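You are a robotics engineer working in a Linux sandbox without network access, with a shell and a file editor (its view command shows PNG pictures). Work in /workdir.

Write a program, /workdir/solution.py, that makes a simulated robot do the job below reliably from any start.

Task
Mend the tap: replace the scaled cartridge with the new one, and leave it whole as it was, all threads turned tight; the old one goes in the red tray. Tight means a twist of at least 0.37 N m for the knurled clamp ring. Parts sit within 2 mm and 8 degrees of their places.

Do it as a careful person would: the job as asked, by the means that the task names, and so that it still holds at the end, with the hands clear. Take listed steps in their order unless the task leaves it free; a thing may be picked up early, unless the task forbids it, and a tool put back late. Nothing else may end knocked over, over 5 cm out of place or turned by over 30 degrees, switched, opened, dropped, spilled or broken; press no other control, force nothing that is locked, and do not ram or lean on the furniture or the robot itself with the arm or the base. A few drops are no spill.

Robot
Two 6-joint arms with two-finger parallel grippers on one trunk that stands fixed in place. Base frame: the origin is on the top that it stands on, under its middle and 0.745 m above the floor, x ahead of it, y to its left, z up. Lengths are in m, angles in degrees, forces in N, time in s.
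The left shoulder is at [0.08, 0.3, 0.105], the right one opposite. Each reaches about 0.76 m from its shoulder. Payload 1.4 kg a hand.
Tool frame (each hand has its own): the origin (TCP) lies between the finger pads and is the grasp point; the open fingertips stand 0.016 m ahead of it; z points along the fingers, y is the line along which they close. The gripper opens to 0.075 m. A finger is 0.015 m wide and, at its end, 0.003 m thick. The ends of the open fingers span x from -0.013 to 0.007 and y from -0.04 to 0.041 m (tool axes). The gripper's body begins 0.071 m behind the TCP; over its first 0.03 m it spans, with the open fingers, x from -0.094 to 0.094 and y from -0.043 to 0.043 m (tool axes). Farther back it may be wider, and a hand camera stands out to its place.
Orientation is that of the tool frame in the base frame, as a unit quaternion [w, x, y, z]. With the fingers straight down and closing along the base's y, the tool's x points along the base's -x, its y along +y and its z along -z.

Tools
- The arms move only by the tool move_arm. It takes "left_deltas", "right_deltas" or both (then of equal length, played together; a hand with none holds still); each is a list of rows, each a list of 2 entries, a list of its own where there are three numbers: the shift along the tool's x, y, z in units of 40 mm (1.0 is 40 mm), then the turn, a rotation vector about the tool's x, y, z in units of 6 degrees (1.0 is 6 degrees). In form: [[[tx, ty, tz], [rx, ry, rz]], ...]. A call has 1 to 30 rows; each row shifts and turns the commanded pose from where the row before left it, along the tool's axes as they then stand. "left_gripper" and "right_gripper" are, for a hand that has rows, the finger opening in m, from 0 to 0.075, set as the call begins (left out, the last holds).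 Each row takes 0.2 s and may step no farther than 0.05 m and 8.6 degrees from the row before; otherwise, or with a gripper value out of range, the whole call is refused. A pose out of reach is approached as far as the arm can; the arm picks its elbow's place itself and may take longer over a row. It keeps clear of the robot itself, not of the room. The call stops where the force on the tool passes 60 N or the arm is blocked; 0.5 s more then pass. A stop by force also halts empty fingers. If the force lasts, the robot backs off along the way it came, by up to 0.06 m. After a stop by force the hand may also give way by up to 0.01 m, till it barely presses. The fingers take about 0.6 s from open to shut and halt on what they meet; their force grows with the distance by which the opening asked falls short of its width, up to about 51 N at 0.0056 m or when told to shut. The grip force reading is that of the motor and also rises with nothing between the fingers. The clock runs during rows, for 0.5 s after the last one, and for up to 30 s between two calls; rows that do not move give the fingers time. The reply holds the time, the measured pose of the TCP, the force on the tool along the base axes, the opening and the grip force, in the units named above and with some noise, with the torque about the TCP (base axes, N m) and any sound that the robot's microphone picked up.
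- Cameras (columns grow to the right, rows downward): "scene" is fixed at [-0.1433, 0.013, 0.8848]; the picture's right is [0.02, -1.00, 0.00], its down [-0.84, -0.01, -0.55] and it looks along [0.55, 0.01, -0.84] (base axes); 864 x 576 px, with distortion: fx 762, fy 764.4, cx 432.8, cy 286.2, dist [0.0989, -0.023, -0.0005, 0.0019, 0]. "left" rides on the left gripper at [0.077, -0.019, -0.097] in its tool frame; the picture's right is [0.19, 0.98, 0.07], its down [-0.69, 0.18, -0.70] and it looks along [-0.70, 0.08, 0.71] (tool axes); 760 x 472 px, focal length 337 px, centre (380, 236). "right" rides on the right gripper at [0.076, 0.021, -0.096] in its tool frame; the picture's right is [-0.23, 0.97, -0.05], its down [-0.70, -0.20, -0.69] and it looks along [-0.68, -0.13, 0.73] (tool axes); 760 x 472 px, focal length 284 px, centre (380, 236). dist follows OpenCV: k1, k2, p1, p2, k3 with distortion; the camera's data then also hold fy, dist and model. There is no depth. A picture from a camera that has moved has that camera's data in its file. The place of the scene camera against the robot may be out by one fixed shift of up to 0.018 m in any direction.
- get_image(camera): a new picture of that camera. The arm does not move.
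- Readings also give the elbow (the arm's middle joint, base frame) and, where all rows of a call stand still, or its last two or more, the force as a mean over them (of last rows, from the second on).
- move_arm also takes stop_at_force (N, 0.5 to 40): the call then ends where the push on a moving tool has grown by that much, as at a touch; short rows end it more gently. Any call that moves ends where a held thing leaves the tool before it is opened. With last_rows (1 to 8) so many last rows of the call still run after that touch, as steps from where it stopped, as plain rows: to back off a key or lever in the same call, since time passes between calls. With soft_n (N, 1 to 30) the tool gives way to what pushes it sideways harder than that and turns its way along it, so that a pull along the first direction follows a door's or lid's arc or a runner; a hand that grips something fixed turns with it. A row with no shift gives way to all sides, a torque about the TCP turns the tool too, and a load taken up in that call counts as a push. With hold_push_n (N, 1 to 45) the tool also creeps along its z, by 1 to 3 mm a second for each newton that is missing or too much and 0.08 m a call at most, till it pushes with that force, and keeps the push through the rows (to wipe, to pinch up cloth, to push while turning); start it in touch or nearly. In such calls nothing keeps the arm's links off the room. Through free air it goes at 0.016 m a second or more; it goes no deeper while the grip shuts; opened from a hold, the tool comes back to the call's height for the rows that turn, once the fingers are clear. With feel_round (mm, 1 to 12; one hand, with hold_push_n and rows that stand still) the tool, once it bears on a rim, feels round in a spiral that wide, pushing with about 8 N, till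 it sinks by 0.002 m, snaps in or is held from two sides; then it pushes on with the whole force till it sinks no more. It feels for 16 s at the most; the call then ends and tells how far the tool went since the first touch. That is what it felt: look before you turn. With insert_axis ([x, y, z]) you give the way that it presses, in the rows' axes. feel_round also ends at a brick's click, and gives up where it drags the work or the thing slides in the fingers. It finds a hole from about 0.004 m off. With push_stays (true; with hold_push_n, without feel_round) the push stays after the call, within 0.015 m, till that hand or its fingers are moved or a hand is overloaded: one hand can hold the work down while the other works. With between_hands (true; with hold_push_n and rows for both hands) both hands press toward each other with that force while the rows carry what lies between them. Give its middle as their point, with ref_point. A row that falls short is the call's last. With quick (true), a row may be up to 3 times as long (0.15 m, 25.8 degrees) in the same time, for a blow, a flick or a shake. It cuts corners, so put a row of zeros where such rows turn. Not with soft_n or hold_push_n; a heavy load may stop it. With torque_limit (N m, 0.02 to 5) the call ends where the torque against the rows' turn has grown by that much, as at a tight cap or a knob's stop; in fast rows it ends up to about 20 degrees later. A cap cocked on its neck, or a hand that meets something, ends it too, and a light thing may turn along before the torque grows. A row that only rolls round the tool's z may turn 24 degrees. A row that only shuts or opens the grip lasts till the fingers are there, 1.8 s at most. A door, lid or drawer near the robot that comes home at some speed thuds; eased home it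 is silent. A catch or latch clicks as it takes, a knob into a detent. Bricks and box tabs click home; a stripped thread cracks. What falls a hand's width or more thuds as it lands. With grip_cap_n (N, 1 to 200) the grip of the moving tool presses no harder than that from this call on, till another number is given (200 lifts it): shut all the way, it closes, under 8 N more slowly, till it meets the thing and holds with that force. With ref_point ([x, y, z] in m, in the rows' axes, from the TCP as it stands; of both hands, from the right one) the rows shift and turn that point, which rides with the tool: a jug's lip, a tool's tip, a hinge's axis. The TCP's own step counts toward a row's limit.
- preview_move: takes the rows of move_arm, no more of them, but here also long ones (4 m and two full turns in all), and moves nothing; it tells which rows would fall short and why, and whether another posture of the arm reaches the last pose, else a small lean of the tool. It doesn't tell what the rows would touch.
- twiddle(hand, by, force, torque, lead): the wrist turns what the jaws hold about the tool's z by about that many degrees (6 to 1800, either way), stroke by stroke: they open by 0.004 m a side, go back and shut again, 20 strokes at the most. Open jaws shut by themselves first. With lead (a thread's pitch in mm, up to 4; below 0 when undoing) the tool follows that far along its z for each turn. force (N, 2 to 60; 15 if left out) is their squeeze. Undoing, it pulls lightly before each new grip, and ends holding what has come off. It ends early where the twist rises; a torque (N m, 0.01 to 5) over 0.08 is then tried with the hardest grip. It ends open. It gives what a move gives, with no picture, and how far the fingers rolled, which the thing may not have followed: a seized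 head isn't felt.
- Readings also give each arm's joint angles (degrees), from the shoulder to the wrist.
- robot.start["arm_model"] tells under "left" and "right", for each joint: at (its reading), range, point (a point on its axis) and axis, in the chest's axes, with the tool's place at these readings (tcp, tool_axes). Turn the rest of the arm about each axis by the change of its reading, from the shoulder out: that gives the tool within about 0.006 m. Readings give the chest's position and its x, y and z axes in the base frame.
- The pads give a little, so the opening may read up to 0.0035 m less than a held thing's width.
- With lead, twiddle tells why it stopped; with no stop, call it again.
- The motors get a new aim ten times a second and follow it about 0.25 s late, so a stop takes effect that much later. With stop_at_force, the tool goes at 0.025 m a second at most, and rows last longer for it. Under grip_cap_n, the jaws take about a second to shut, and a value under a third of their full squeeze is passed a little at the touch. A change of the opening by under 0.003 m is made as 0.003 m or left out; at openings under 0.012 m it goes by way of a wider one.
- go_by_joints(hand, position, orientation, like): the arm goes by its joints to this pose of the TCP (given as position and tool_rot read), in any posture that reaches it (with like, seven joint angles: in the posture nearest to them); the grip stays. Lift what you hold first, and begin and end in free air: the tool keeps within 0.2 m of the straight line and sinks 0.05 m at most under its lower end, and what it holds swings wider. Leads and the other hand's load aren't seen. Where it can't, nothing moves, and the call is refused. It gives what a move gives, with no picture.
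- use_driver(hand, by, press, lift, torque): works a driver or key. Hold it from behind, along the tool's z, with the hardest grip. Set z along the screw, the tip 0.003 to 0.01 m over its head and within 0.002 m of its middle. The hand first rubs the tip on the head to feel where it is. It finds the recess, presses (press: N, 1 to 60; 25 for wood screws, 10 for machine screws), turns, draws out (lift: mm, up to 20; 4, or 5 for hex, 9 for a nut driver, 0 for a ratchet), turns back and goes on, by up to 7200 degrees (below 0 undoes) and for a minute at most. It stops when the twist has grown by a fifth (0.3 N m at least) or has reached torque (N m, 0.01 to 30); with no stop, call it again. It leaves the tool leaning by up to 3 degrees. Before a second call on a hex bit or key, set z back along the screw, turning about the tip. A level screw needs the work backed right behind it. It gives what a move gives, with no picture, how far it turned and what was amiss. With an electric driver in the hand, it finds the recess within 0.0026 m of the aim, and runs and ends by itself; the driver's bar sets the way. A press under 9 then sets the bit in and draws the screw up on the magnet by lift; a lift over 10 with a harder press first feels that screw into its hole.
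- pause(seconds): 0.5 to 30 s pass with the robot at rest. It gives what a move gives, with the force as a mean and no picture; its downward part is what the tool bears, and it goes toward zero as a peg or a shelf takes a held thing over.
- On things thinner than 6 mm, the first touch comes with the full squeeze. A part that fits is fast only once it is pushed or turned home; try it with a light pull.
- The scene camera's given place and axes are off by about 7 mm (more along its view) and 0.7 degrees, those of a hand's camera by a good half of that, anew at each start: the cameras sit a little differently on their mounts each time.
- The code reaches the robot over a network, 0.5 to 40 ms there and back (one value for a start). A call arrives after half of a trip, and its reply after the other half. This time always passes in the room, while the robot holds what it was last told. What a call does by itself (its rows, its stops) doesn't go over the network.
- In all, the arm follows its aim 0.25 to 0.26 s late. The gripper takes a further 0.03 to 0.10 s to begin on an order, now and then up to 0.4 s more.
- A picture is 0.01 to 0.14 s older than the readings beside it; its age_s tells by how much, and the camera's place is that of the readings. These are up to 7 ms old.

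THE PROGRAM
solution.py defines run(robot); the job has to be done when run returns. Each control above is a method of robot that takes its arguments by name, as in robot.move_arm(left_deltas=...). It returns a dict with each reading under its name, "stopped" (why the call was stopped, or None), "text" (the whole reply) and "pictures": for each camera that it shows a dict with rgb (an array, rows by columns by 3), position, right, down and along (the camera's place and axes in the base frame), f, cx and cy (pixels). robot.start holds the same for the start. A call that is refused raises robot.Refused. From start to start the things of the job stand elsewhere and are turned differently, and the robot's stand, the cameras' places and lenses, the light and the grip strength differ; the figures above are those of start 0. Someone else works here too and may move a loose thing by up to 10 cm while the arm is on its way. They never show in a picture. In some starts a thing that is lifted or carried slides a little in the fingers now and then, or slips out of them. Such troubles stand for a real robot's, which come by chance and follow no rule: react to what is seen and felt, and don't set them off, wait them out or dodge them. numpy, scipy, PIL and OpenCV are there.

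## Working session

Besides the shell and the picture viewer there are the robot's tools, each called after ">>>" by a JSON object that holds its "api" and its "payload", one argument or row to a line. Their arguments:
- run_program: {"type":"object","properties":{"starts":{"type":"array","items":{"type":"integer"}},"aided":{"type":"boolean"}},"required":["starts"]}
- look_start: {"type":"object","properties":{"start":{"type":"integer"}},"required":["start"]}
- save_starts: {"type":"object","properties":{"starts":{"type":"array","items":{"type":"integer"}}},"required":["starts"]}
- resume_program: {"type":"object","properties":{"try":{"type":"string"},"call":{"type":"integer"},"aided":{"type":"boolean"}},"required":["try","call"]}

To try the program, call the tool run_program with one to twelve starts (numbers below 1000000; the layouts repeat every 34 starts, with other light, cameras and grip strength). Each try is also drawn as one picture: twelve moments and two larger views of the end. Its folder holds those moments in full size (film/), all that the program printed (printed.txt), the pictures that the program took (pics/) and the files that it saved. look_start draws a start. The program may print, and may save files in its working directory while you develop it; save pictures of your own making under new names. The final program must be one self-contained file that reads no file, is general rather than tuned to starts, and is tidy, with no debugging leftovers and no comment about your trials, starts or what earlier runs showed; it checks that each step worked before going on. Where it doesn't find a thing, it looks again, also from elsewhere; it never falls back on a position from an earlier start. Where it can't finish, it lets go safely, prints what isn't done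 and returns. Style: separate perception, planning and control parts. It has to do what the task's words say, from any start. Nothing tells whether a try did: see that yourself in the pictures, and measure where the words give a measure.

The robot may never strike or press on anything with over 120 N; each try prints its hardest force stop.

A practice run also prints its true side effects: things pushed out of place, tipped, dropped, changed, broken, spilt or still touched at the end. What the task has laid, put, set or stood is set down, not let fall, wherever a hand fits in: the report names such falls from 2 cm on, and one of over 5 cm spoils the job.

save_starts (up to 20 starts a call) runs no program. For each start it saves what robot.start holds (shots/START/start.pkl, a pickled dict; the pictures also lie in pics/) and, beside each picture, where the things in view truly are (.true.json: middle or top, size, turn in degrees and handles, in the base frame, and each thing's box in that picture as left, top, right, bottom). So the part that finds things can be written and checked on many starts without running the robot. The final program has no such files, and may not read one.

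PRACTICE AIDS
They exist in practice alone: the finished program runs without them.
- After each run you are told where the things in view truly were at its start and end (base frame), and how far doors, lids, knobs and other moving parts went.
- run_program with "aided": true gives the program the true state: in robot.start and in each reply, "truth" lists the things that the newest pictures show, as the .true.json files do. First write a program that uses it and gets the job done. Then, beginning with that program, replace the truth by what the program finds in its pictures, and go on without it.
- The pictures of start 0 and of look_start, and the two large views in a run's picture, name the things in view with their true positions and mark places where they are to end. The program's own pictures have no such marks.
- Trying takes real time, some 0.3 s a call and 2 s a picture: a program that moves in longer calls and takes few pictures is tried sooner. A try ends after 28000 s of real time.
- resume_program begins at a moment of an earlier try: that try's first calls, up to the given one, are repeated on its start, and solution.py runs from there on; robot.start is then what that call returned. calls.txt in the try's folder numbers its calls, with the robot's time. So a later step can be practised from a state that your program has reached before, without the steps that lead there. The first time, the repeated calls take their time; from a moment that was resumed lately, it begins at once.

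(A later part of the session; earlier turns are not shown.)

```bash
cd /workdir && cat src/j_job.py
```

```text
# ======================================================================================
# Skills, part 1: moving about and looking
# ======================================================================================

MIDDLE = np.array([0.32, 0.1, 0.0])  # of the space that both arms reach


class Missing(Trouble):
    """A thing is not where it was believed to be."""

    def __init__(self, thing):
        super().__init__("the " + thing.name + " is not where it was")
        self.thing = thing


class Looking:
    def __init__(self, robot):
        self.robot, self.world = robot, World(robot.start)
        self.plan, self.tap = Planner(self.world), self.world.tap
        self.arms = []
        self.arms += [Arm(robot, self.world, hand, self.arms) for hand in self.world.hands]
        self.left, self.right = self.arms
        self.holding_tap, self.holding_joints = False, None

    def travel(self, arm, target, opening=None):
        arm.move(self.plan.route(arm.hand, target, opening), FAST, opening=opening)

    def rest(self, *arms):
        """Takes arms out of the way; what they carry stays in their fingers."""
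        for arm in arms:
            if arm is self.right and self.holding_tap:
                self.holding_tap = False
                arm.relax()
                arm.hand.strain()
                arm.toward(raised(arm.hand.place, 0.015) @ shift(z=-0.05))
            if length(self.plan.rest(arm.hand)[:3, 3] - arm.hand.position) > 0.03:
                self.travel(arm, self.plan.rest(arm.hand), None if self.world.held_by(arm.hand) else OPEN)

    def view(self, name):
        return View(self.world, name, self.robot.get_image(camera=name)["pictures"][name])

    def look(self, arm, *needed, also=()):
        """Takes a picture with a hand's camera and follows things in it; the needed ones must be there."""
        view = self.view(arm.side)
        for thing in needed:
            if view.follow(thing) is False:
                raise Missing(thing)
        for thing in filter(self.world.known, also):
            view.follow(thing)
        return view

    def spot(self, thing, views, near, radius):
        """Searches pictures for a thing, and tells whether it was found."""
        for view in views:
            sureness, place = view.search(thing, near, radius)
            if sureness > thing.model.sure_from:
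                self.world.stand(thing, place, doubt((20, 20, 0.7), (0.2, 0.2, 6)))
                if view.follow(thing):
                    return True
                thing.lose()
        return False

    def seek(self, thing, near, radius):
        """Looks for a thing around a position, from more and more places."""
        if self.spot(thing, [self.view("scene")], near, radius):
            return
        for point, arm in itertools.product((near, MIDDLE + [0, 0.2, 0], MIDDLE - [0, 0.2, 0]), self.arms):
            self.rest(self.right, self.left)
            try:
                outlook = self.plan.viewpoint(arm.hand, point * [1, 1, 0], 0.4, (12, 24), [thing])
            except Trouble:
                continue
            self.travel(arm, outlook)
            if self.spot(thing, map(self.view, ("scene", arm.side)), near, radius):
                return
        raise Trouble("the " + thing.name + " cannot be found")

    def survey(self):
        """Finds the things, and learns how the cameras sit and how far off the arms' readings are."""
        world = self.world
        for arm in self.arms:
            self.view(arm.side).check_mount()
        view = self.view("scene")
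        unseen = [thing for thing in (world.tap, world.red_tray, world.new) if not self.spot(thing, [view], MIDDLE, 1.0)]
        self.rest(self.right, self.left)
        for thing in unseen:
            self.seek(thing, MIDDLE, 1.0)
        self.seek(world.grey_tray, world.new.position, 0.2)
        self.seek(world.new, world.new.position, 0.15)
        behind = (self.tap.position + world.grey_tray.position) / 2 + [0.23, 0, 0]
        self.spot(world.leaflet, [self.view("scene")], behind, 0.22)
        for arm in self.arms:
            self.travel(arm, self.plan.viewpoint(arm.hand, self.tap.position + UP * 0.07, 0.32, (12, 24, 36),
                                                 self.plan.on_tap()))
            self.look(arm, self.tap, also=[world.new, world.grey_tray, world.red_tray, world.leaflet]).check_mount()

    def find_key(self, part):
        """Finds which way the lug of a standing cartridge points, looking from as many sides as that takes."""
        headings, used = np.arange(0, 360, 4) * DEG, []
        scores = np.zeros(len(headings))

        def staleness(directions):
            return sum((6 * np.exp(-2 * wrap(directions - earlier) ** 2) for earlier in used), 0 * directions)

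        for _ in range(4):
            target = self.plan.viewpoint(self.world.left, part.position + UP * 0.035, 0.19, ignore=[part],
                                         directions=staleness)
            used.append(bearing(-target[:3, 0]))
            self.travel(self.left, target, OPEN)
            scores += self.look(self.left, part).key_scores(part, headings)
            best = headings[np.argmax(scores)]
            part.pose = part.pose @ turn(z=best - heading(part.place))
            part.loosen(doubt(0, (0, 0, 2)))
            if scores.max() - scores[np.abs(wrap(headings - best)) > 25 * DEG].max() > 12:
                return


# ======================================================================================
# Skills, part 2: picking up and putting down
# ======================================================================================

class Handling(Looking):
    def close_on(self, arm, part):
        """Shuts the fingers, which draw the part to their middle and square it up."""
        arm.fingers(0.0)
        if not arm.holds(part):
            arm.release(part)
            raise Trouble("the fingers did not get hold of the " + part.name)
        held, pads = part.within(arm.hand), part.model.tips + 8 * MM
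        direction, lean = part.model.squared(bearing(-inverse(held)[:3, 0])), np.arctan2(-held[0, 2], -held[2, 2])
        held = pose(apply(held, UP * pads) * [1, 0, 1]) @ inverse(leaning(direction, lean)) @ shift(z=-pads)
        self.world.hold(arm.hand, part, held)

    def grasp(self, arm, part, choose_grip):
        """Closes in on a part, starting anew whenever it turns out to be elsewhere, and takes hold of it."""
        guide = self.tap if part.seated else part
        for _ in range(6):
            grip = choose_grip(arm.hand, part)
            self.travel(arm, lookout(part.place @ grip), OPEN)
            self.look(arm, guide)
            if not arm.is_over(lookout(part.place @ grip), 12 * MM):
                continue
            arm.settle(lookout(part.place @ grip), 4 * MM)
            arm.slide(raised(part.place @ grip, 16 * MM), opening=part.model.width + 0.025)
            self.look(arm, guide)
            if arm.is_over(part.place @ grip, 6 * MM):
                arm.slide(part.place @ grip)
                arm.settle(part.place @ grip, 1.5 * MM)
                if length((part.place @ grip)[:3, 3] - arm.hand.position) < 5 * MM:
                    return self.close_on(arm, part)
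            arm.rise(35 * MM)
        raise Trouble("the fingers cannot get round the " + part.name)

    def pick_up(self, part, arms, choose_grip):
        """Takes a standing part with the first of two arms that can reach it, and gives that arm."""
        for arm in arms:
            if part.parent is arm.hand:
                return arm
        for arm in (arms[0], *arms):
            if arm is self.right:
                self.rest(self.right, self.left)
            if self.plan.can_pick(arm.hand, part):
                self.grasp(arm, part, choose_grip)
                arm.rise(25 * MM)
                return arm
            self.rest(self.right)
        raise Trouble("the " + part.name + " is out of reach")

    def set_down(self, arm, part, place, tray=None):
        """Stands a held part at a place on the table or in a tray."""
        world = self.world
        guide = tray or world.grey_tray
        spot = inverse(guide.place) @ place

        def target():
            there = guide.place @ spot
            return shift(*there[:2, 3], world.floor(there[:3, 3])) @ turn(z=heading(there)) @ inverse(part.pose)

        self.travel(arm, raised(target(), 45 * MM))
        self.look(arm, *[tray] * bool(tray), also=[part] if tray else [guide, part])
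        arm.slide(raised(target(), 7 * MM))
        if not arm.touch_down(target()):
            raise Trouble("nothing was felt under the " + part.name)
        there = shift(*part.position[:2], world.floor(part.position)) @ turn(z=heading(part.place))
        world.stand(part, there, doubt((1, 1, 0.5), (0.2, 0.2, 2)), inherited=(1, 1, 0, 0, 0, 1))
        arm.release(part)
        arm.back_off()
        self.look(arm, part)

    def park(self, arm, part, taker):
        self.set_down(arm, part, self.plan.parking(arm.hand, part, taker.hand))


# ======================================================================================
# Skills, part 3: work on the tap, which the right hand holds down
# ======================================================================================

class Fitting(Handling):
    HOLD_FORCE, PULL_FORCE = 24.0, 38.0
    TIGHT = 0.62  # N m as read; well above what is asked, since the reading includes the joints' friction

    def press_tap(self, sideways=0.0):
        self.right.bear([self.holding_joints], sideways - self.HOLD_FORCE * UP)
        self.world.right.strain()
        self.tap.loosen(doubt((0.7, 0.7, 0), (0, 0, 0.7)))

    def hold_tap(self):
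        """The right hand presses the tap's plate to the table, and stays so."""
        arm = self.right
        for _ in range(4):
            if self.holding_tap:
                return self.press_tap()
            spot = inverse(self.tap.place) @ self.plan.hold(arm.hand)
            far, near = raised(spot, 20 * MM) @ shift(z=-70 * MM), raised(spot, 8 * MM) @ shift(z=-8 * MM)
            self.travel(arm, self.tap.place @ far, 0.0)
            self.look(arm, self.tap)
            if arm.is_over(self.tap.place @ far, 15 * MM):
                arm.slide(self.tap.place @ near)
                self.holding_tap = True
                self.look(arm, self.tap)
                if not arm.touch_down(self.tap.place @ spot, 13 * MM):
                    break
                self.holding_joints = arm.hand.joints
        raise Missing(self.tap)

    def look_from_both_sides(self, part):
        self.look(self.left, self.tap, also=[part])
        self.look(self.right, also=[self.tap, part])

    def rise_of(self, part):
        return part.within(self.tap)[2, 3] - part.model.seat

    def over_seat(self, part, angle, rise, aside=np.eye(4)):
        """The tool's pose with a held part so far above its seat."""
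        return self.tap.place @ shift(z=part.model.seat + rise) @ turn(z=angle) @ aside @ inverse(part.pose)

    # ---- parts that slide ----

    def pull_off(self, part):
        """Pulls a held part straight up, a little harder whenever it does not come."""
        arm, start, first, force = self.left, self.world.left.place, self.rise_of(part), 4.0
        while self.rise_of(part) < part.model.travel + 3 * MM:
            if force > self.PULL_FORCE:
                self.let_go_on_tap(part)
                raise Trouble("the " + part.name + " does not come off")
            before = self.rise_of(part)
            arm.bear(arm.line(raised(start, before - first)), force=force * UP)
            force = max(force + 3.0 - 0.3 * (self.rise_of(part) - before) / MM, 4.0)
        arm.toward(raised(start, part.model.lift + 15 * MM - first))
        self.look(arm, self.tap, also=[part])

    def line_up(self, part, angle):
        """Brings a held part over its seat, just short of where it begins to fit."""
        arm, model = self.left, part.model
        self.travel(arm, self.over_seat(part, angle, model.lift + 14 * MM))
        self.look_from_both_sides(part)
        arm.settle(self.over_seat(part, angle, model.lift + 10 * MM), 4 * MM)
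        for _ in range(3):
            arm.slide(self.over_seat(part, angle, model.travel + 4 * MM))
            self.look_from_both_sides(part)
            if length(part.within(self.tap)[:2, 3]) < 2 * MM:
                break
        arm.settle(self.over_seat(part, angle, model.travel + 3 * MM), 0.6 * MM)

    def start_on(self, part, angle):
        """Lowers a part until it has begun to fit. If it lands on the rim, it is tipped and drawn over that."""
        arm, rim, tip = self.left, part.model.travel, (-5 if part is self.world.new else 5) * DEG

        def lower(side, rise, offset, share, down, drag=0.0):
            aside = turn(z=side) @ shift(offset * MM) @ turn(y=share * tip) @ turn(z=-side)
            way = arm.line(self.over_seat(part, angle, rim + rise * MM, aside))
            arm.bear(way, -down * UP - drag * (self.tap.place @ turn(z=angle + side))[:3, 0], SLOW)
            return self.rise_of(part) < rim - 3.5 * MM

        if lower(0, -3, 0, 0, 2.5) or lower(0, -4, 0, 0, 6):
            return
        for side in (45 + 135 * np.arange(7)) * DEG:
            lower(side, 5, 3, 1, 0)
            self.look_from_both_sides(part)
            lower(side, -1, 3, 1, 2)
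            lower(side, -3, -1, 1, 3, 4)
            if lower(side, -6, 0, 0, 3, 2) or lower(side, -6, 0, 0, 6):
                return
        raise Trouble("the " + part.name + " does not go on")

    def push_home(self, part):
        """Pushes straight down. Whenever the part does not go on, it is pushed harder, and wiggled to find its key."""
        arm, start, first = self.left, self.world.left.place, self.rise_of(part)
        axis, (firm, hardest), force, stalls = pose(part.position), part.model.push, 4.0, 0
        while force <= hardest and not (stalls > 1 and force > firm and self.rise_of(part) < 1 * MM):
            before = self.rise_of(part)
            target = raised(start, before - np.clip(before, 0, 5 * MM) - first)
            wiggle = (6, -6, 0) if stalls and part.model.period and before > 4 * MM else (0,)
            way = arm.line(*(axis @ turn(z=angle * DEG) @ inverse(axis) @ target for angle in wiggle))
            arm.bear(way, -force * UP, (0.008, 3 * DEG))
            if "snap" in arm.heard:
                return
            stalls = stalls + 1 if self.rise_of(part) > before - 3 * MM else 0
            force += 4.0 if stalls else 0.0

    def snap_home(self, part, grip):
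        """Presses on top of a part with the fingertips, which cannot slide off there, until it is heard to snap."""
        arm, (height, width) = self.left, np.array(part.model.crown) * MM
        on_top = raised(grip, part.model.seat + height - part.model.tips + 4 * MM, -3 * MM)
        arm.slide(self.tap.place @ raised(on_top, 10 * MM), opening=width)
        self.look(arm, self.tap)
        arm.settle(self.tap.place @ raised(on_top, 5 * MM), 1 * MM)
        for force in (3, 16, 22, 28, 34, 40, 46):
            if "snap" not in arm.heard:
                arm.bear(arm.line(self.tap.place @ on_top), -force * UP, (0.008, 3 * DEG))
        arm.relax()
        arm.back_off()
        self.look_from_both_sides(part)
        if "snap" not in arm.heard:
            raise Trouble("the " + part.name + " does not snap into place")

    def let_go_on_tap(self, part):
        self.left.relax()
        part.attach(self.tap, part.within(self.tap), doubt((2, 2, 3), 2.5))
        self.left.release(part)
        self.left.back_off()
        self.look_from_both_sides(part)

    def confirm_seated(self, part):
        there = part.within(self.tap)
        if (self.rise_of(part) > 1.3 * MM or length(there[:2, 3]) > 2.5 * MM or tilt(there) > 4 * DEG
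                or (part.model.period and abs(heading(there)) > 6 * DEG)):
            raise Trouble("the " + part.name + " does not sit in its place")
        self.world.seat(part)

    # ---- the clamp ring ----

    def ring_grip(self, direction, lean, rise):
        return self.tap.place @ shift(z=RING.seat + rise) @ RING.grip(direction, lean)

    def hand_direction(self, near):
        """The left hand's direction against the tap, within half a turn of a given one."""
        return near + wrap(bearing(-self.world.left.within(self.tap)[:3, 0]) - near)

    def ring_arc(self, last, lean, rise, end_rise):
        first = self.hand_direction(last)
        return self.left.through([self.ring_grip(first + share * (last - first), lean, rise + share * (end_rise - rise))
                                  for share in np.linspace(0, 1, 25)[1:]])

    def reach_ring(self, direction, lean, rise):
        self.travel(self.left, lookout(self.ring_grip(direction, lean, rise)), OPEN)
        self.look(self.left, self.tap)
        self.left.settle(lookout(self.ring_grip(direction, lean, rise)), 4 * MM)
        self.left.slide(self.ring_grip(direction, lean, rise + 10 * MM))

    def grip_ring(self, direction, lean, rise, force=200):
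        """Swings the open hand round the ring and grips it anew."""
        arm, ring = self.left, self.world.ring
        ring.attach(self.tap, shift(z=RING.seat + rise), doubt((0.2, 0.2, 1), 0.3))
        arm.move(self.ring_arc(direction, lean, rise + 3 * MM, rise), FAST)
        self.look(arm, self.tap, also=[ring])
        arm.settle(self.ring_grip(direction, lean, rise), 1.5 * MM)
        arm.fingers(0.0, force)
        if not arm.holds(ring):
            arm.release(ring)
            raise Trouble("the fingers did not get hold of the clamp ring")

    def twist_ring(self, direction, lean, rise, sense, enough):
        """Twists the gripped ring more and more, until it stands enough or runs freely. Gives the greatest twist.

        The hands push sideways against each other meanwhile, so that the tap does not turn along.
        """
        arm, twists = self.left, [0.0]
        across = np.cross(UP, unit(((self.world.right.place @ FINGERTIP)[:3, 3] - self.tap.position) * [1, 1, 0]))
        while len(twists) < 20 and twists[-1] < enough and (len(twists) < 6 or max(twists[-2:]) > 0.17):
            push = sense * across * np.clip(3.5 + 14 * twists[-1], 0, 12)
            self.press_tap(-push)
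            arm.bear(arm.line(self.ring_grip(direction + sense * len(twists) * 1.5 * DEG, lean, rise)), push)
            twists.append(sense * arm.twist())
        arm.relax()
        self.press_tap()
        return max(twists)

    def unscrew_ring(self):
        """Turns the ring stroke by stroke, and tries after each whether it lifts."""
        arm, ring = self.left, self.world.ring
        lean, low, high = self.plan.stroke()
        middle, rise = (low + high) / 2, np.clip(self.rise_of(ring), 0, THREAD_LENGTH)
        self.reach_ring(middle, lean, rise)
        for _ in range(int(6 * 2 * np.pi / (high - low))):
            self.grip_ring(low, lean, rise)
            after = min(rise + (high - low) * THREAD_LEAD, THREAD_LENGTH)
            if arm.wind(self.ring_arc(high, lean, rise, after), 0.3):
                self.twist_ring(self.hand_direction(middle), lean, rise, 1, 2 * self.TIGHT)
                arm.bear(self.ring_arc(high, lean, rise, after), pace=FAST)
            rise, start = after, arm.hand.place
            if rise > 0.6 * THREAD_LENGTH:
                arm.bear(arm.line(raised(start, 5 * MM)), 2.5 * UP)
                if arm.hand.position[2] > start[2, 3] + 4.5 * MM:
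                    self.world.hold(arm.hand, ring, inverse(RING.grip(high, lean)))
                    arm.move(self.ring_arc(middle, lean, rise + 12 * MM, RING.lift + 12 * MM), FAST)
                    return self.look(arm, self.tap, also=[ring])
            arm.release(ring)
        raise Trouble("the clamp ring does not come off")

    def screw_on_ring(self):
        """Runs the ring down with a grip so light that it slips when the ring is home, then tightens it."""
        arm, ring = self.left, self.world.ring
        lean, low, high = self.plan.stroke()
        middle, rise = (low + high) / 2, np.clip(self.rise_of(ring), 0, THREAD_LENGTH)
        self.reach_ring(middle, lean, rise)
        for _ in range(int(6 * 2 * np.pi / (high - low))):
            self.grip_ring(high, lean, rise, 22)
            snug = arm.wind(self.ring_arc(low, lean, rise, max(rise - (high - low) * THREAD_LEAD, 0)), 0.2, -1.5 * UP)
            rise = max(rise - (high - self.hand_direction(middle)) * THREAD_LEAD, 0)
            arm.release(ring)
            if snug:
                self.press_tap()
                self.grip_ring(middle, lean, rise)
                home = self.rise_of(ring) < THREAD_LENGTH / 2
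                twist = self.twist_ring(middle, lean, rise, -1, self.TIGHT if home else 0.3)
                arm.release(ring)
                if twist >= 0.3 and not home:
                    raise Trouble("the clamp ring binds")
                if twist > 0.8 * self.TIGHT:
                    arm.back_off()
                    return self.look_from_both_sides(ring)
        raise Trouble("the clamp ring does not get tight")


# ======================================================================================
# The job: each step goes on from whatever state it finds, so that it can be tried again
# ======================================================================================

class Job(Fitting):
    TRIES = 5

    def take_off(self, part):
        if part.parent is self.tap:
            self.hold_tap()
            if part is self.world.ring:
                self.unscrew_ring()
            else:
                self.grasp(self.left, part, self.plan.grip_to_remove)
                self.pull_off(part)

    def put_aside(self, part):
        self.take_off(part)
        if part.parent is self.world.left:
            self.park(self.left, part, self.left)

    def discard(self, part):
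        """Stands a part in the red tray; if the left hand cannot reach that, it leaves the part for the right one."""
        world, tray = self.world, self.world.red_tray
        self.take_off(part)
        for _ in range(4):
            if part.parent is world.table and world.inside(tray, part.position) > 0.018:
                return
            arm = self.pick_up(part, (self.right, self.left), self.plan.grip_to_remove)
            self.rest(*(other for other in self.arms if other is not arm))
            place = self.plan.tray_spot(arm.hand, part, self.holding_joints)
            if place is None:
                self.park(arm, part, self.right)
            else:
                self.set_down(arm, part, place, tray)
        raise Trouble("the " + part.name + " is not in the red tray")

    def fetch(self, part):
        """Gets a part into the left hand so that it can go on the tap, and tells how it is to be turned there."""
        def choose_grip(hand, _):
            if part is self.world.new and hand is self.world.left:
                self.find_key(part)
            return self.plan.grip_to_fit(hand, part)

        for _ in range(4):
            arm = self.pick_up(part, self.arms, choose_grip)
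            angle = self.plan.fitting_turn(part)
            if angle is not None:
                return angle
            self.park(arm, part, self.left)
        raise Trouble("the " + part.name + " cannot be held so that it fits")

    def put_on(self, part):
        if part.parent is self.tap:
            self.put_aside(part)
        angle = self.fetch(part)
        self.hold_tap()
        self.line_up(part, angle)
        grip, self.left.heard = turn(z=angle) @ inverse(part.pose), ""
        self.start_on(part, angle)
        self.push_home(part)
        self.let_go_on_tap(part)
        if part.model.crown and "snap" not in self.left.heard and self.rise_of(part) < 5 * MM:
            self.snap_home(part, grip)
        if part is self.world.ring:
            self.screw_on_ring()
        self.confirm_seated(part)

    def steps(self):
        world = self.world
        return [("find the tap, the trays and the new cartridge", self.survey),
                ("take off the lever", self.put_aside, world.lever),
                ("take off the dome", self.put_aside, world.dome),
                ("unscrew the clamp ring", self.put_aside, world.ring),
                ("move the old cartridge to the red tray", self.discard, world.old),
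                ("fit the new cartridge", self.put_on, world.new),
                ("screw the clamp ring tight", self.put_on, world.ring),
                ("put on the dome", self.put_on, world.dome),
                ("put on the lever", self.put_on, world.lever)]

    def get_clear(self):
        """Takes the working hands up and away from whatever they were at."""
        for arm in self.arms:
            part = self.world.held_by(arm.hand)
            if part and length(part.within(self.tap)[:2, 3]) < 0.015 and self.rise_of(part) < part.model.lift:
                self.hold_tap()
                self.pull_off(part)
            elif not (arm is self.right and self.holding_tap) and self.plan.is_hemmed_in(arm.hand):
                arm.rise(35 * MM)

    def recover(self, trouble):
        thing = getattr(trouble, "thing", None)
        if not thing:
            self.world.left.troubled.append(self.world.left.joints)
        self.get_clear()
        if thing:
            self.rest(self.right, self.left)
            self.seek(thing, thing.position, 0.25)

    def attempt(self, action, *arguments):
        """Does a step. After a mishap, things are put in order and the step is tried again."""
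        pending = []
        for _ in range(self.TRIES):
            try:
                while pending:
                    self.recover(pending[-1])
                    pending.pop()
                return action(*arguments)
            except Trouble as trouble:
                print("Trouble:", trouble)
                pending.append(trouble)
        raise pending[-1]

    def withdraw(self):
        """Puts down what the hands still hold, and takes them away."""
        for arm in self.arms:
            part = self.world.held_by(arm.hand)
            if part:
                with contextlib.suppress(Trouble, self.robot.Refused):
                    self.get_clear()
                    self.park(arm, part, arm)
        for arm in self.arms:
            with contextlib.suppress(Trouble, self.robot.Refused):
                self.rest(arm)


def run(robot):
    job = Job(robot)
    steps = job.steps()
    try:
        while steps:
            job.attempt(*steps[0][1:])
            steps.pop(0)
        print("The tap is mended.")
    except (Trouble, robot.Refused) as trouble:
        print("Stopped:", trouble)
        print("Not done:", "; ".join(step[0] for step in steps))
    job.withdraw()
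```

```bash
cd /workdir && cat src/a_geom.py src/b_shapes.py src/d_models.py
```

```text
"""Mends a basin mixer: takes it apart, swaps the cartridge and puts it together again.

The left hand does the work. The right hand holds the tap down and watches from the side. Everything is
found by fitting models to the edges in the pictures, and one Kalman filter keeps what is known about the
things, the cameras and the errors of the arms.
"""
import contextlib
import itertools

import cv2
import numpy as np
from scipy import ndimage
from scipy.spatial import ConvexHull
from scipy.spatial.transform import Rotation

MM = 0.001
DEG = np.pi / 180
UP = np.array([0.0, 0.0, 1.0])


class Trouble(Exception):
    """A step did not work."""


# ======================================================================================
# Geometry: a pose is a 4 x 4 matrix, in metres and radians
# ======================================================================================

def rotation(vector):
    return cv2.Rodrigues(np.asarray(vector, float))[0]


def rotation_vector(T):
    return Rotation.from_matrix(T[..., :3, :3]).as_rotvec()


def pose(position=(0, 0, 0), matrix=None):
    result = np.eye(4)
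    result[:3, 3] = position
    if matrix is not None:
        result[:3, :3] = matrix
    return result


def shift(x=0.0, y=0.0, z=0.0):
    return pose((x, y, z))


def turn(x=0.0, y=0.0, z=0.0):
    return pose(matrix=rotation((x, y, z)))


def nudge(six):
    """The pose made of a shift (first three numbers) and a rotation vector (last three)."""
    return pose(six[:3], rotation(six[3:6]))


def as_six(T):
    return np.concatenate([T[..., :3, 3], rotation_vector(T)], -1)


def inverse(T):
    return np.linalg.inv(T)


def apply(T, points):
    return np.asarray(points, float) @ T[:3, :3].T + T[:3, 3]


def length(v):
    return np.linalg.norm(v, axis=-1)


def unit(v):
    return v / (np.linalg.norm(v, axis=-1, keepdims=True) + 1e-12)


def skew(v):
    return np.array([[0, -v[2], v[1]], [v[2], 0, -v[0]], [-v[1], v[0], 0]])


def adjoint(T):
    """Turns a small nudge in the frame T into the same nudge in the frame in which T is given."""
    R = T[:3, :3]
    return np.block([[R, skew(T[:3, 3]) @ R], [np.zeros((3, 3)), R]])


def doubt(shifts, turns, frame=None):
    """The covariance of a nudge, from standard deviations in mm and degrees along the axes of a frame."""
    root = np.diag(np.r_[np.ones(3) * shifts * MM, np.ones(3) * turns * DEG])
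    root = root if frame is None else adjoint(frame) @ root
    return root @ root.T


def wrap(angle, period=2 * np.pi):
    return (angle + period / 2) % period - period / 2


def heading(T):
    """How far an upright frame is turned about z."""
    return np.arctan2(T[1, 0] - T[0, 1], T[0, 0] + T[1, 1])


def bearing(v):
    return np.arctan2(v[..., 1], v[..., 0])


def tilt(T):
    return np.arccos(np.clip(T[2, 2], -1, 1))


def swing(start, end):
    """The smallest turn that takes one direction into another."""
    axis = np.cross(start, end)
    return turn(*unit(axis) * np.arctan2(length(axis), np.dot(start, end)))


def blend(A, B, share):
    """The pose that share of the way from A to B."""
    step = rotation_vector(inverse(A) @ B)
    return pose(A[:3, 3] + share * (B[:3, 3] - A[:3, 3]), A[:3, :3] @ rotation(share * step))


def leaning(direction, lean):
    """The tool's orientation with the fingers leaning from straight down toward a direction."""
    return turn(z=direction) @ turn(y=np.pi - lean)


# ======================================================================================
# Shapes: solids that tell their edges as seen from an eye, and what lies inside them
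# ======================================================================================

class Solid:
    """Edges come as rows of: point (3), tangent (3), outward normal (3), faces turned to the eye (1)."""

    def __init__(self, frame, colour, weight):
        self.frame = np.eye(4) if frame is None else frame
        self.colour = colour
        self.weight = weight

    @staticmethod
    def crease(points, tangents, first, second, eye, sharp):
        facing = (((eye - points) * first).sum(1) > 0) * 1 + (((eye - points) * second).sum(1) > 0)
        if not sharp:
            facing = facing % 2
        return np.c_[points, tangents, unit(first + second), facing]

    def distance(self, points):
        """How far points are from the cylinder or box around the solid; below zero inside it."""
        beyond = self.beyond(points)
        return length(np.maximum(beyond, 0)) + np.minimum(beyond.max(-1), 0)


class Lathe(Solid):
    """A body of revolution about z. The profile (radius, height in mm) runs counter-clockwise."""
    CELL = 0.25 * MM

    def __init__(self, profile, frame=None, colour=None, weight=1.0, counts=None):
        super().__init__(frame, colour, weight)
        self.profile = np.array(profile, float) * MM
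        self.sides = np.roll(self.profile, -1, 0) - self.profile
        self.normals = unit(self.sides[:, ::-1] * [1, -1])
        self.counts = counts or (np.ceil(self.profile[:, 0] / (0.3 * MM)).astype(int),
                                 np.round(np.abs(self.sides[:, 1]) / (1.6 * MM)).astype(int))
        self.low, self.high = self.profile[:, 1].min(), self.profile[:, 1].max()
        self.centre = np.array([0, 0, (self.low + self.high) / 2])
        self.radius = np.hypot(self.profile[:, 0].max(), (self.high - self.low) / 2)
        self.section = None

    def edges(self, eye):
        rows = []
        distance = length(eye[:2])
        for i, (r, z) in enumerate(self.profile):
            before, after = self.normals[i - 1], self.normals[i]
            if self.counts[0][i]:
                angle = (np.arange(self.counts[0][i]) + 0.5) * 2 * np.pi / self.counts[0][i]
                out = np.c_[np.cos(angle), np.sin(angle), 0 * angle]
                rows.append(self.crease(out * r + UP * z, np.cross(UP, out), out * before[0] + UP * before[1],
                                        out * after[0] + UP * after[1], eye, before @ after < 0.75))
            count = self.counts[1][i]
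            if count and after[0] > 0.05:
                cosine = (r - after[1] * (eye[2] - z) / after[0]) / max(distance, 1e-6)
                along = self.profile[i] + np.outer((np.arange(count) + 0.5) / count, self.sides[i])
                for side in (-1, 1):
                    angle = bearing(eye) + side * np.arccos(np.clip(cosine, -1, 1))
                    out = np.array([np.cos(angle), np.sin(angle), 0])
                    rest = np.r_[unit(out * self.sides[i, 0] + UP * self.sides[i, 1]),
                                 out * after[0] + UP * after[1], abs(cosine) < 1]
                    rows.append(np.c_[along[:, :1] * out + along[:, 1:] * UP, np.tile(rest, (count, 1))])
        return np.vstack(rows)

    def contains(self, points):
        if self.section is None:
            corners = (self.profile - [0, self.low]) / self.CELL + [0, 2]
            corners[self.profile[:, 0] == 0, 0] = -4
            size = corners.max(0).astype(int) + 4
            image = np.zeros((size[1], size[0]), np.uint8)
            cv2.fillPoly(image, [np.round(corners * 16).astype(np.int32)], 1, shift=4)
            self.section = cv2.erode(image, np.ones((3, 3), np.uint8)) > 0
        rows, columns = self.section.shape
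        column = np.minimum(np.hypot(points[..., 0], points[..., 1]) / self.CELL + 0.5, columns - 1)
        row = np.clip((points[..., 2] - self.low) / self.CELL + 2.5, 0, rows - 1)
        return self.section[row.astype(int), column.astype(int)]

    def beyond(self, points):
        z = points[..., 2]
        return np.stack([length(points[..., :2]) - self.profile[:, 0].max(),
                         np.maximum(self.low - z, z - self.high)], -1)

    def hull(self):
        """Points on the solid's outside."""
        return np.array([(r * np.cos(a), r * np.sin(a), z) for r, z in self.profile
                         if r > 0.65 * self.profile[:, 0].max() for a in np.arange(8) * np.pi / 4])

    def smooth_at(self, *corners):
        """Leaves out the circles of these corners of the profile, or of all."""
        self.counts[0][list(corners) or slice(None)] = 0
        return self


class Loft(Solid):
    """A body of rectangular sections along z, each (z, x from, x to, y from, y to) in mm."""

    def __init__(self, sections, frame=None, colour=None, weight=1.0, counts=None, spacing=2.0):
        super().__init__(frame, colour, weight)
        self.sections = np.array(sections, float) * MM
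        corners = np.array([[(x0, y0, z), (x1, y0, z), (x1, y1, z), (x0, y1, z)]
                            for z, x0, x1, y0, y1 in self.sections])
        across = np.roll(corners, -1, 1) - corners
        rise = corners[1:] - corners[:-1]
        walls = unit(np.cross(across[:-1], rise))
        self.lines = [(corners[k, i], rise[k, i], walls[k, i - 1], walls[k, i])
                      for k in range(len(rise)) for i in range(4)]
        self.lines += [(corners[k, i], across[k, i], walls[k, i], cap)
                       for k, cap in ((0, -UP), (-1, UP)) for i in range(4)]
        self.counts = counts or [max(2, int(np.linalg.norm(line[1]) / (spacing * MM))) for line in self.lines]
        self.centre, self.low, self.high = corners.mean((0, 1)), corners.min((0, 1)), corners.max((0, 1))
        self.radius = np.linalg.norm(corners - self.centre, axis=2).max()
        share = np.concatenate([(np.arange(n) + 0.7) / (n + 0.4) for n in self.counts])[:, None]
        start, step, self.first, self.second = np.repeat(np.array(self.lines), self.counts, 0).transpose(1, 0, 2)
        self.points, self.tangents = start + share * step, unit(step)

    def edges(self, eye):
        return self.crease(self.points, self.tangents, self.first, self.second, eye, True)

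    def contains(self, points):
        z, margin = points[..., 2], 0.15 * MM
        x0, x1, y0, y1 = (np.interp(z, self.sections[:, 0], self.sections[:, k]) for k in range(1, 5))
        return ((z > self.sections[0, 0] + margin) & (z < self.sections[-1, 0] - margin)
                & (points[..., 0] > x0 + margin) & (points[..., 0] < x1 - margin)
                & (points[..., 1] > y0 + margin) & (points[..., 1] < y1 - margin))

    def beyond(self, points):
        return np.maximum(self.low - points, points - self.high)

    def hull(self):
        return np.array([start + share * step for start, step, _, _ in self.lines[:4] for share in (0, 0.5, 1)])


class Panel(Loft):
    """A flat rectangle that shows only from its front, which faces -y."""

    def __init__(self, x, z, frame):
        super().__init__([(height, *x, 0, 0.2) for height in z], frame, spacing=8)

    def edges(self, eye):
        rows = super().edges(eye)
        rows[:, 9] *= eye[1] < -0.1 * length(eye)
        return rows


class Ball(Solid):
    """A ball that only hides what lies behind it."""

    def __init__(self, centre, radius):
        super().__init__(None, None, 0)
        self.centre, self.radius = centre, radius

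    def contains(self, points):
        return length(points - self.centre) < self.radius


def box(x, y, z, **options):
    return Loft([(z[0], *x, *y), (z[1], *x, *y)], **options)


def rod(start, end, radius, **options):
    """A cylinder between two points (mm), of which only the sides show."""
    start, step = np.array(start, float), np.array(end, float) - start
    profile = [(0, 0), (radius, 0), (radius, length(step)), (0, length(step))]
    return Lathe(profile, pose(start * MM) @ swing(UP, step), **options).smooth_at()


# ======================================================================================
# Models of the hand and of the things (mm); a thing's origin is the middle of its underside
# ======================================================================================

FINGER = [(-40, -53.0, 7.1, 2.45, 18.7), (-13.1, -28.7, 7.1, 0.85, 7.5),
          (0.5, -16.6, 7.1, 0.05, 5.05), (13.95, -3.8, 6.95, -0.05, 2.8)]
FINGER_ROOT = [(-75, -60, 14, 2, 36), (-40, -54, 8, 2, 20)]
FINGERTIP = shift(1.6 * MM, 0, 14 * MM)
OPEN = 75 * MM


def hand_solids(opening, weight=0.0):
    """The fingers and the gripper's body in the tool frame."""
    half = opening / MM / 2
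    counts = [14] * 4 + [10] * 4 + [8] * 4 + [0] * 4 + [3] * 4
    margin = 0.0 if weight else 0.7
    solids = [box((-45, 30), (-70, 70), (-110, -66), weight=0)]
    for side in (-1, 1):
        def sections(table):
            return [(z + margin, x0 - margin, x1 + margin, *sorted((side * (half + y0), side * (half + y1 + margin))))
                    for z, x0, x1, y0, y1 in table]
        solids += [Loft(sections(FINGER), colour="dark", weight=weight, counts=counts),
                   Loft(sections(FINGER_ROOT), weight=0)]
    return solids


class Model:
    """What a thing looks like.

    Its colour shows within size (mm) of its axis, at about the height level. It looks the same after a turn by
    period (degrees; 0 if it is round), and much the same after a turn by scan_step. bulk is what it fills, and
    roughness tells how far off its solids may be. A find counts when a share sure_from of its edges shows.
    """

    def __init__(self, name, solids, colour, size, level, period, scan_step=9, bulk=None, roughness=1.0, sure_from=0.42):
        self.name, self.solids, self.colour, self.bulk = name, solids, colour, bulk or solids
        self.size, self.level, self.roughness, self.sure_from = size * MM, level * MM, roughness, sure_from
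        self.period, self.scan_step, self.scan_span = period * DEG, scan_step * DEG, (0.7 * size + 8) * MM


class Tray(Model):
    FLOOR = 4 * MM

    def __init__(self, name, colour, x, y, height):
        outside = Loft([(0, 3 - x, x - 3, 3 - y, y - 3), (height, -x, x, -y, y)], colour=colour, spacing=3.5)
        walls = [box(*spans, (0, height)) for side in (-1, 1)
                 for spans in ((sorted((side * x, side * (x - 5))), (-y, y)),
                               ((-x, x), sorted((side * y, side * (y - 5)))))]
        super().__init__(name, [outside], colour, (x + y) / 2, height / 2, 90 if x == y else 180, 9, walls, 7.0)
        self.half = np.array([x, y]) * MM


class Part(Model):
    """A part of the tap.

    In the tap it sits at the height seat. It comes free when it has risen by travel, and is above everything
    when it has risen by lift. It is gripped with the fingertips at the height tips, where it is so wide, and with
    the hand turned by one of directions (degrees). push gives a firm and the hardest force to seat it with
    while it is held. A part that snaps into place has a crown: the height and the width at which to press on it.
    """

    def __init__(self, *looks, seat, travel, lift, tips, width, push, crown=None, directions=range(0, 360, 10),
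                 square=False):
        super().__init__(*looks)
        self.seat, self.travel, self.lift, self.tips, self.width = np.array([seat, travel, lift, tips, width]) * MM
        self.push, self.crown, self.directions, self.square = push, crown, np.array(directions) * DEG, square
        self.hull = np.vstack([apply(solid.frame, solid.hull()) for solid in self.solids])

    def squared(self, direction):
        """The direction of a grip once the fingers have turned the part to lie flat against them."""
        return direction - self.square * wrap(direction, np.pi / 2)

    def grip(self, direction, lean):
        """The tool's pose in the part's frame."""
        return turn(z=direction) @ shift(0.5 * MM, 0, self.tips) @ leaning(0, lean) @ inverse(FINGERTIP)


def cartridge(name, colour):
    solids = [Lathe([(0, 0), (17.6, 0), (17.6, 36.1), (12, 36.1), (12, 47.3), (0, 47.9)], colour=colour),
              box((-4.55, 4.55), (-4.55, 4.55), (47.9, 67.6), spacing=1.0),
              box((-3.3, 3.3), (-21.1, -17.2), (22.5, 34), colour=colour, spacing=1.0)]
    return Part(name, solids, colour, 20, 25, 360, 120, seat=86, travel=34.1, lift=34.1, tips=55.5, width=8.3,
                push=(20, 40), directions=[flat + askew for flat in range(0, 360, 90) for askew in (0, -15, 15)], square=True)


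PLATE_TOP = 20.4 * MM
THREAD_LENGTH, THREAD_LEAD = 4.5 * MM, 1.5 * MM / (2 * np.pi)

TAP = Model("tap", [box((-65, 65), (-55, 55), (-0.5, 20.4), colour="blue", spacing=2.5),
                    Lathe([(0, 20.4), (30.8, 20.4), (30.8, 22), (28.1, 25), (28.1, 104), (0, 104)]),
                    Lathe([(18.35, 104), (21.1, 104), (21.1, 120.1), (18.35, 120.1)]).smooth_at(0),
                    rod((0, -20, 57.6), (0, -106, 79.1), 10.2),
                    rod((0, -106, 79.1), (0, -118.5, 77.6), 10.2),
                    rod((0, -106, 79), (0, -106.1, 56), 9, weight=0)], "blue", 60, 15, 360)
GREY_TRAY = Tray("grey tray", "blue", 100, 120, 12)
RED_TRAY = Tray("red tray", "red", 65, 65, 28)
LEAFLET = Model("leaflet", [Panel(x, z, shift(y=-74 * MM) @ turn(x=-30 * DEG)) for x, z in (
    ((-210, 210), (0, 297)), ((-201, 0), (7, 136)), ((0, 201), (136, 265)), ((-101, 101), (7, 265)))],
                None, 120, 128, 360, 6, roughness=3.0, sure_from=0.33)
OLD_CARTRIDGE = cartridge("old cartridge", None)
NEW_CARTRIDGE = cartridge("new cartridge", "blue")
RING = Part("clamp ring", [Lathe([(21.3, 0), (24.9, 0), (24.9, 16.4), (12.6, 16.4), (12.6, 11.2), (21.3, 11.2)])
                           .smooth_at(0, 5)],
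            "brass", 25, 12, 0, seat=110, travel=12.3, lift=44, tips=6.5, width=49, push=(4, 4))
DOME = Part("dome", [Lathe([(26, 0), (28.05, 0), (28.05, 23.3), (25.2, 28.3), (19, 31.5), (13.2, 33), (13.2, 31),
                            (26, 24)]).smooth_at(0, 6, 7)],
            None, 28, 20, 0, seat=104, travel=23.4, lift=50, tips=8.5, width=55.4, push=(20, 20), crown=(31.5, 34))
LEVER = Part("lever", [Lathe([(0, 0), (19.07, 0), (19.07, 23.4), (0, 23.4)]),
                       Loft([(17, -8.9, 8.9, 17, 21.9), (85.8, -8.9, 8.9, 27.7, 32.5)], turn(x=90 * DEG)),
                       Lathe([(0, 23.4), (8.8, 23.4), (8.8, 32.7), (5.3, 34.7), (0, 34.7)], colour="red")],
             "red", 9, 30, 360, seat=140.5, travel=13.4, lift=13.4, tips=8.5, width=37,
             push=(20, 20), crown=(23.4, 25), directions=(70, 80, 90, 100, 110))
```

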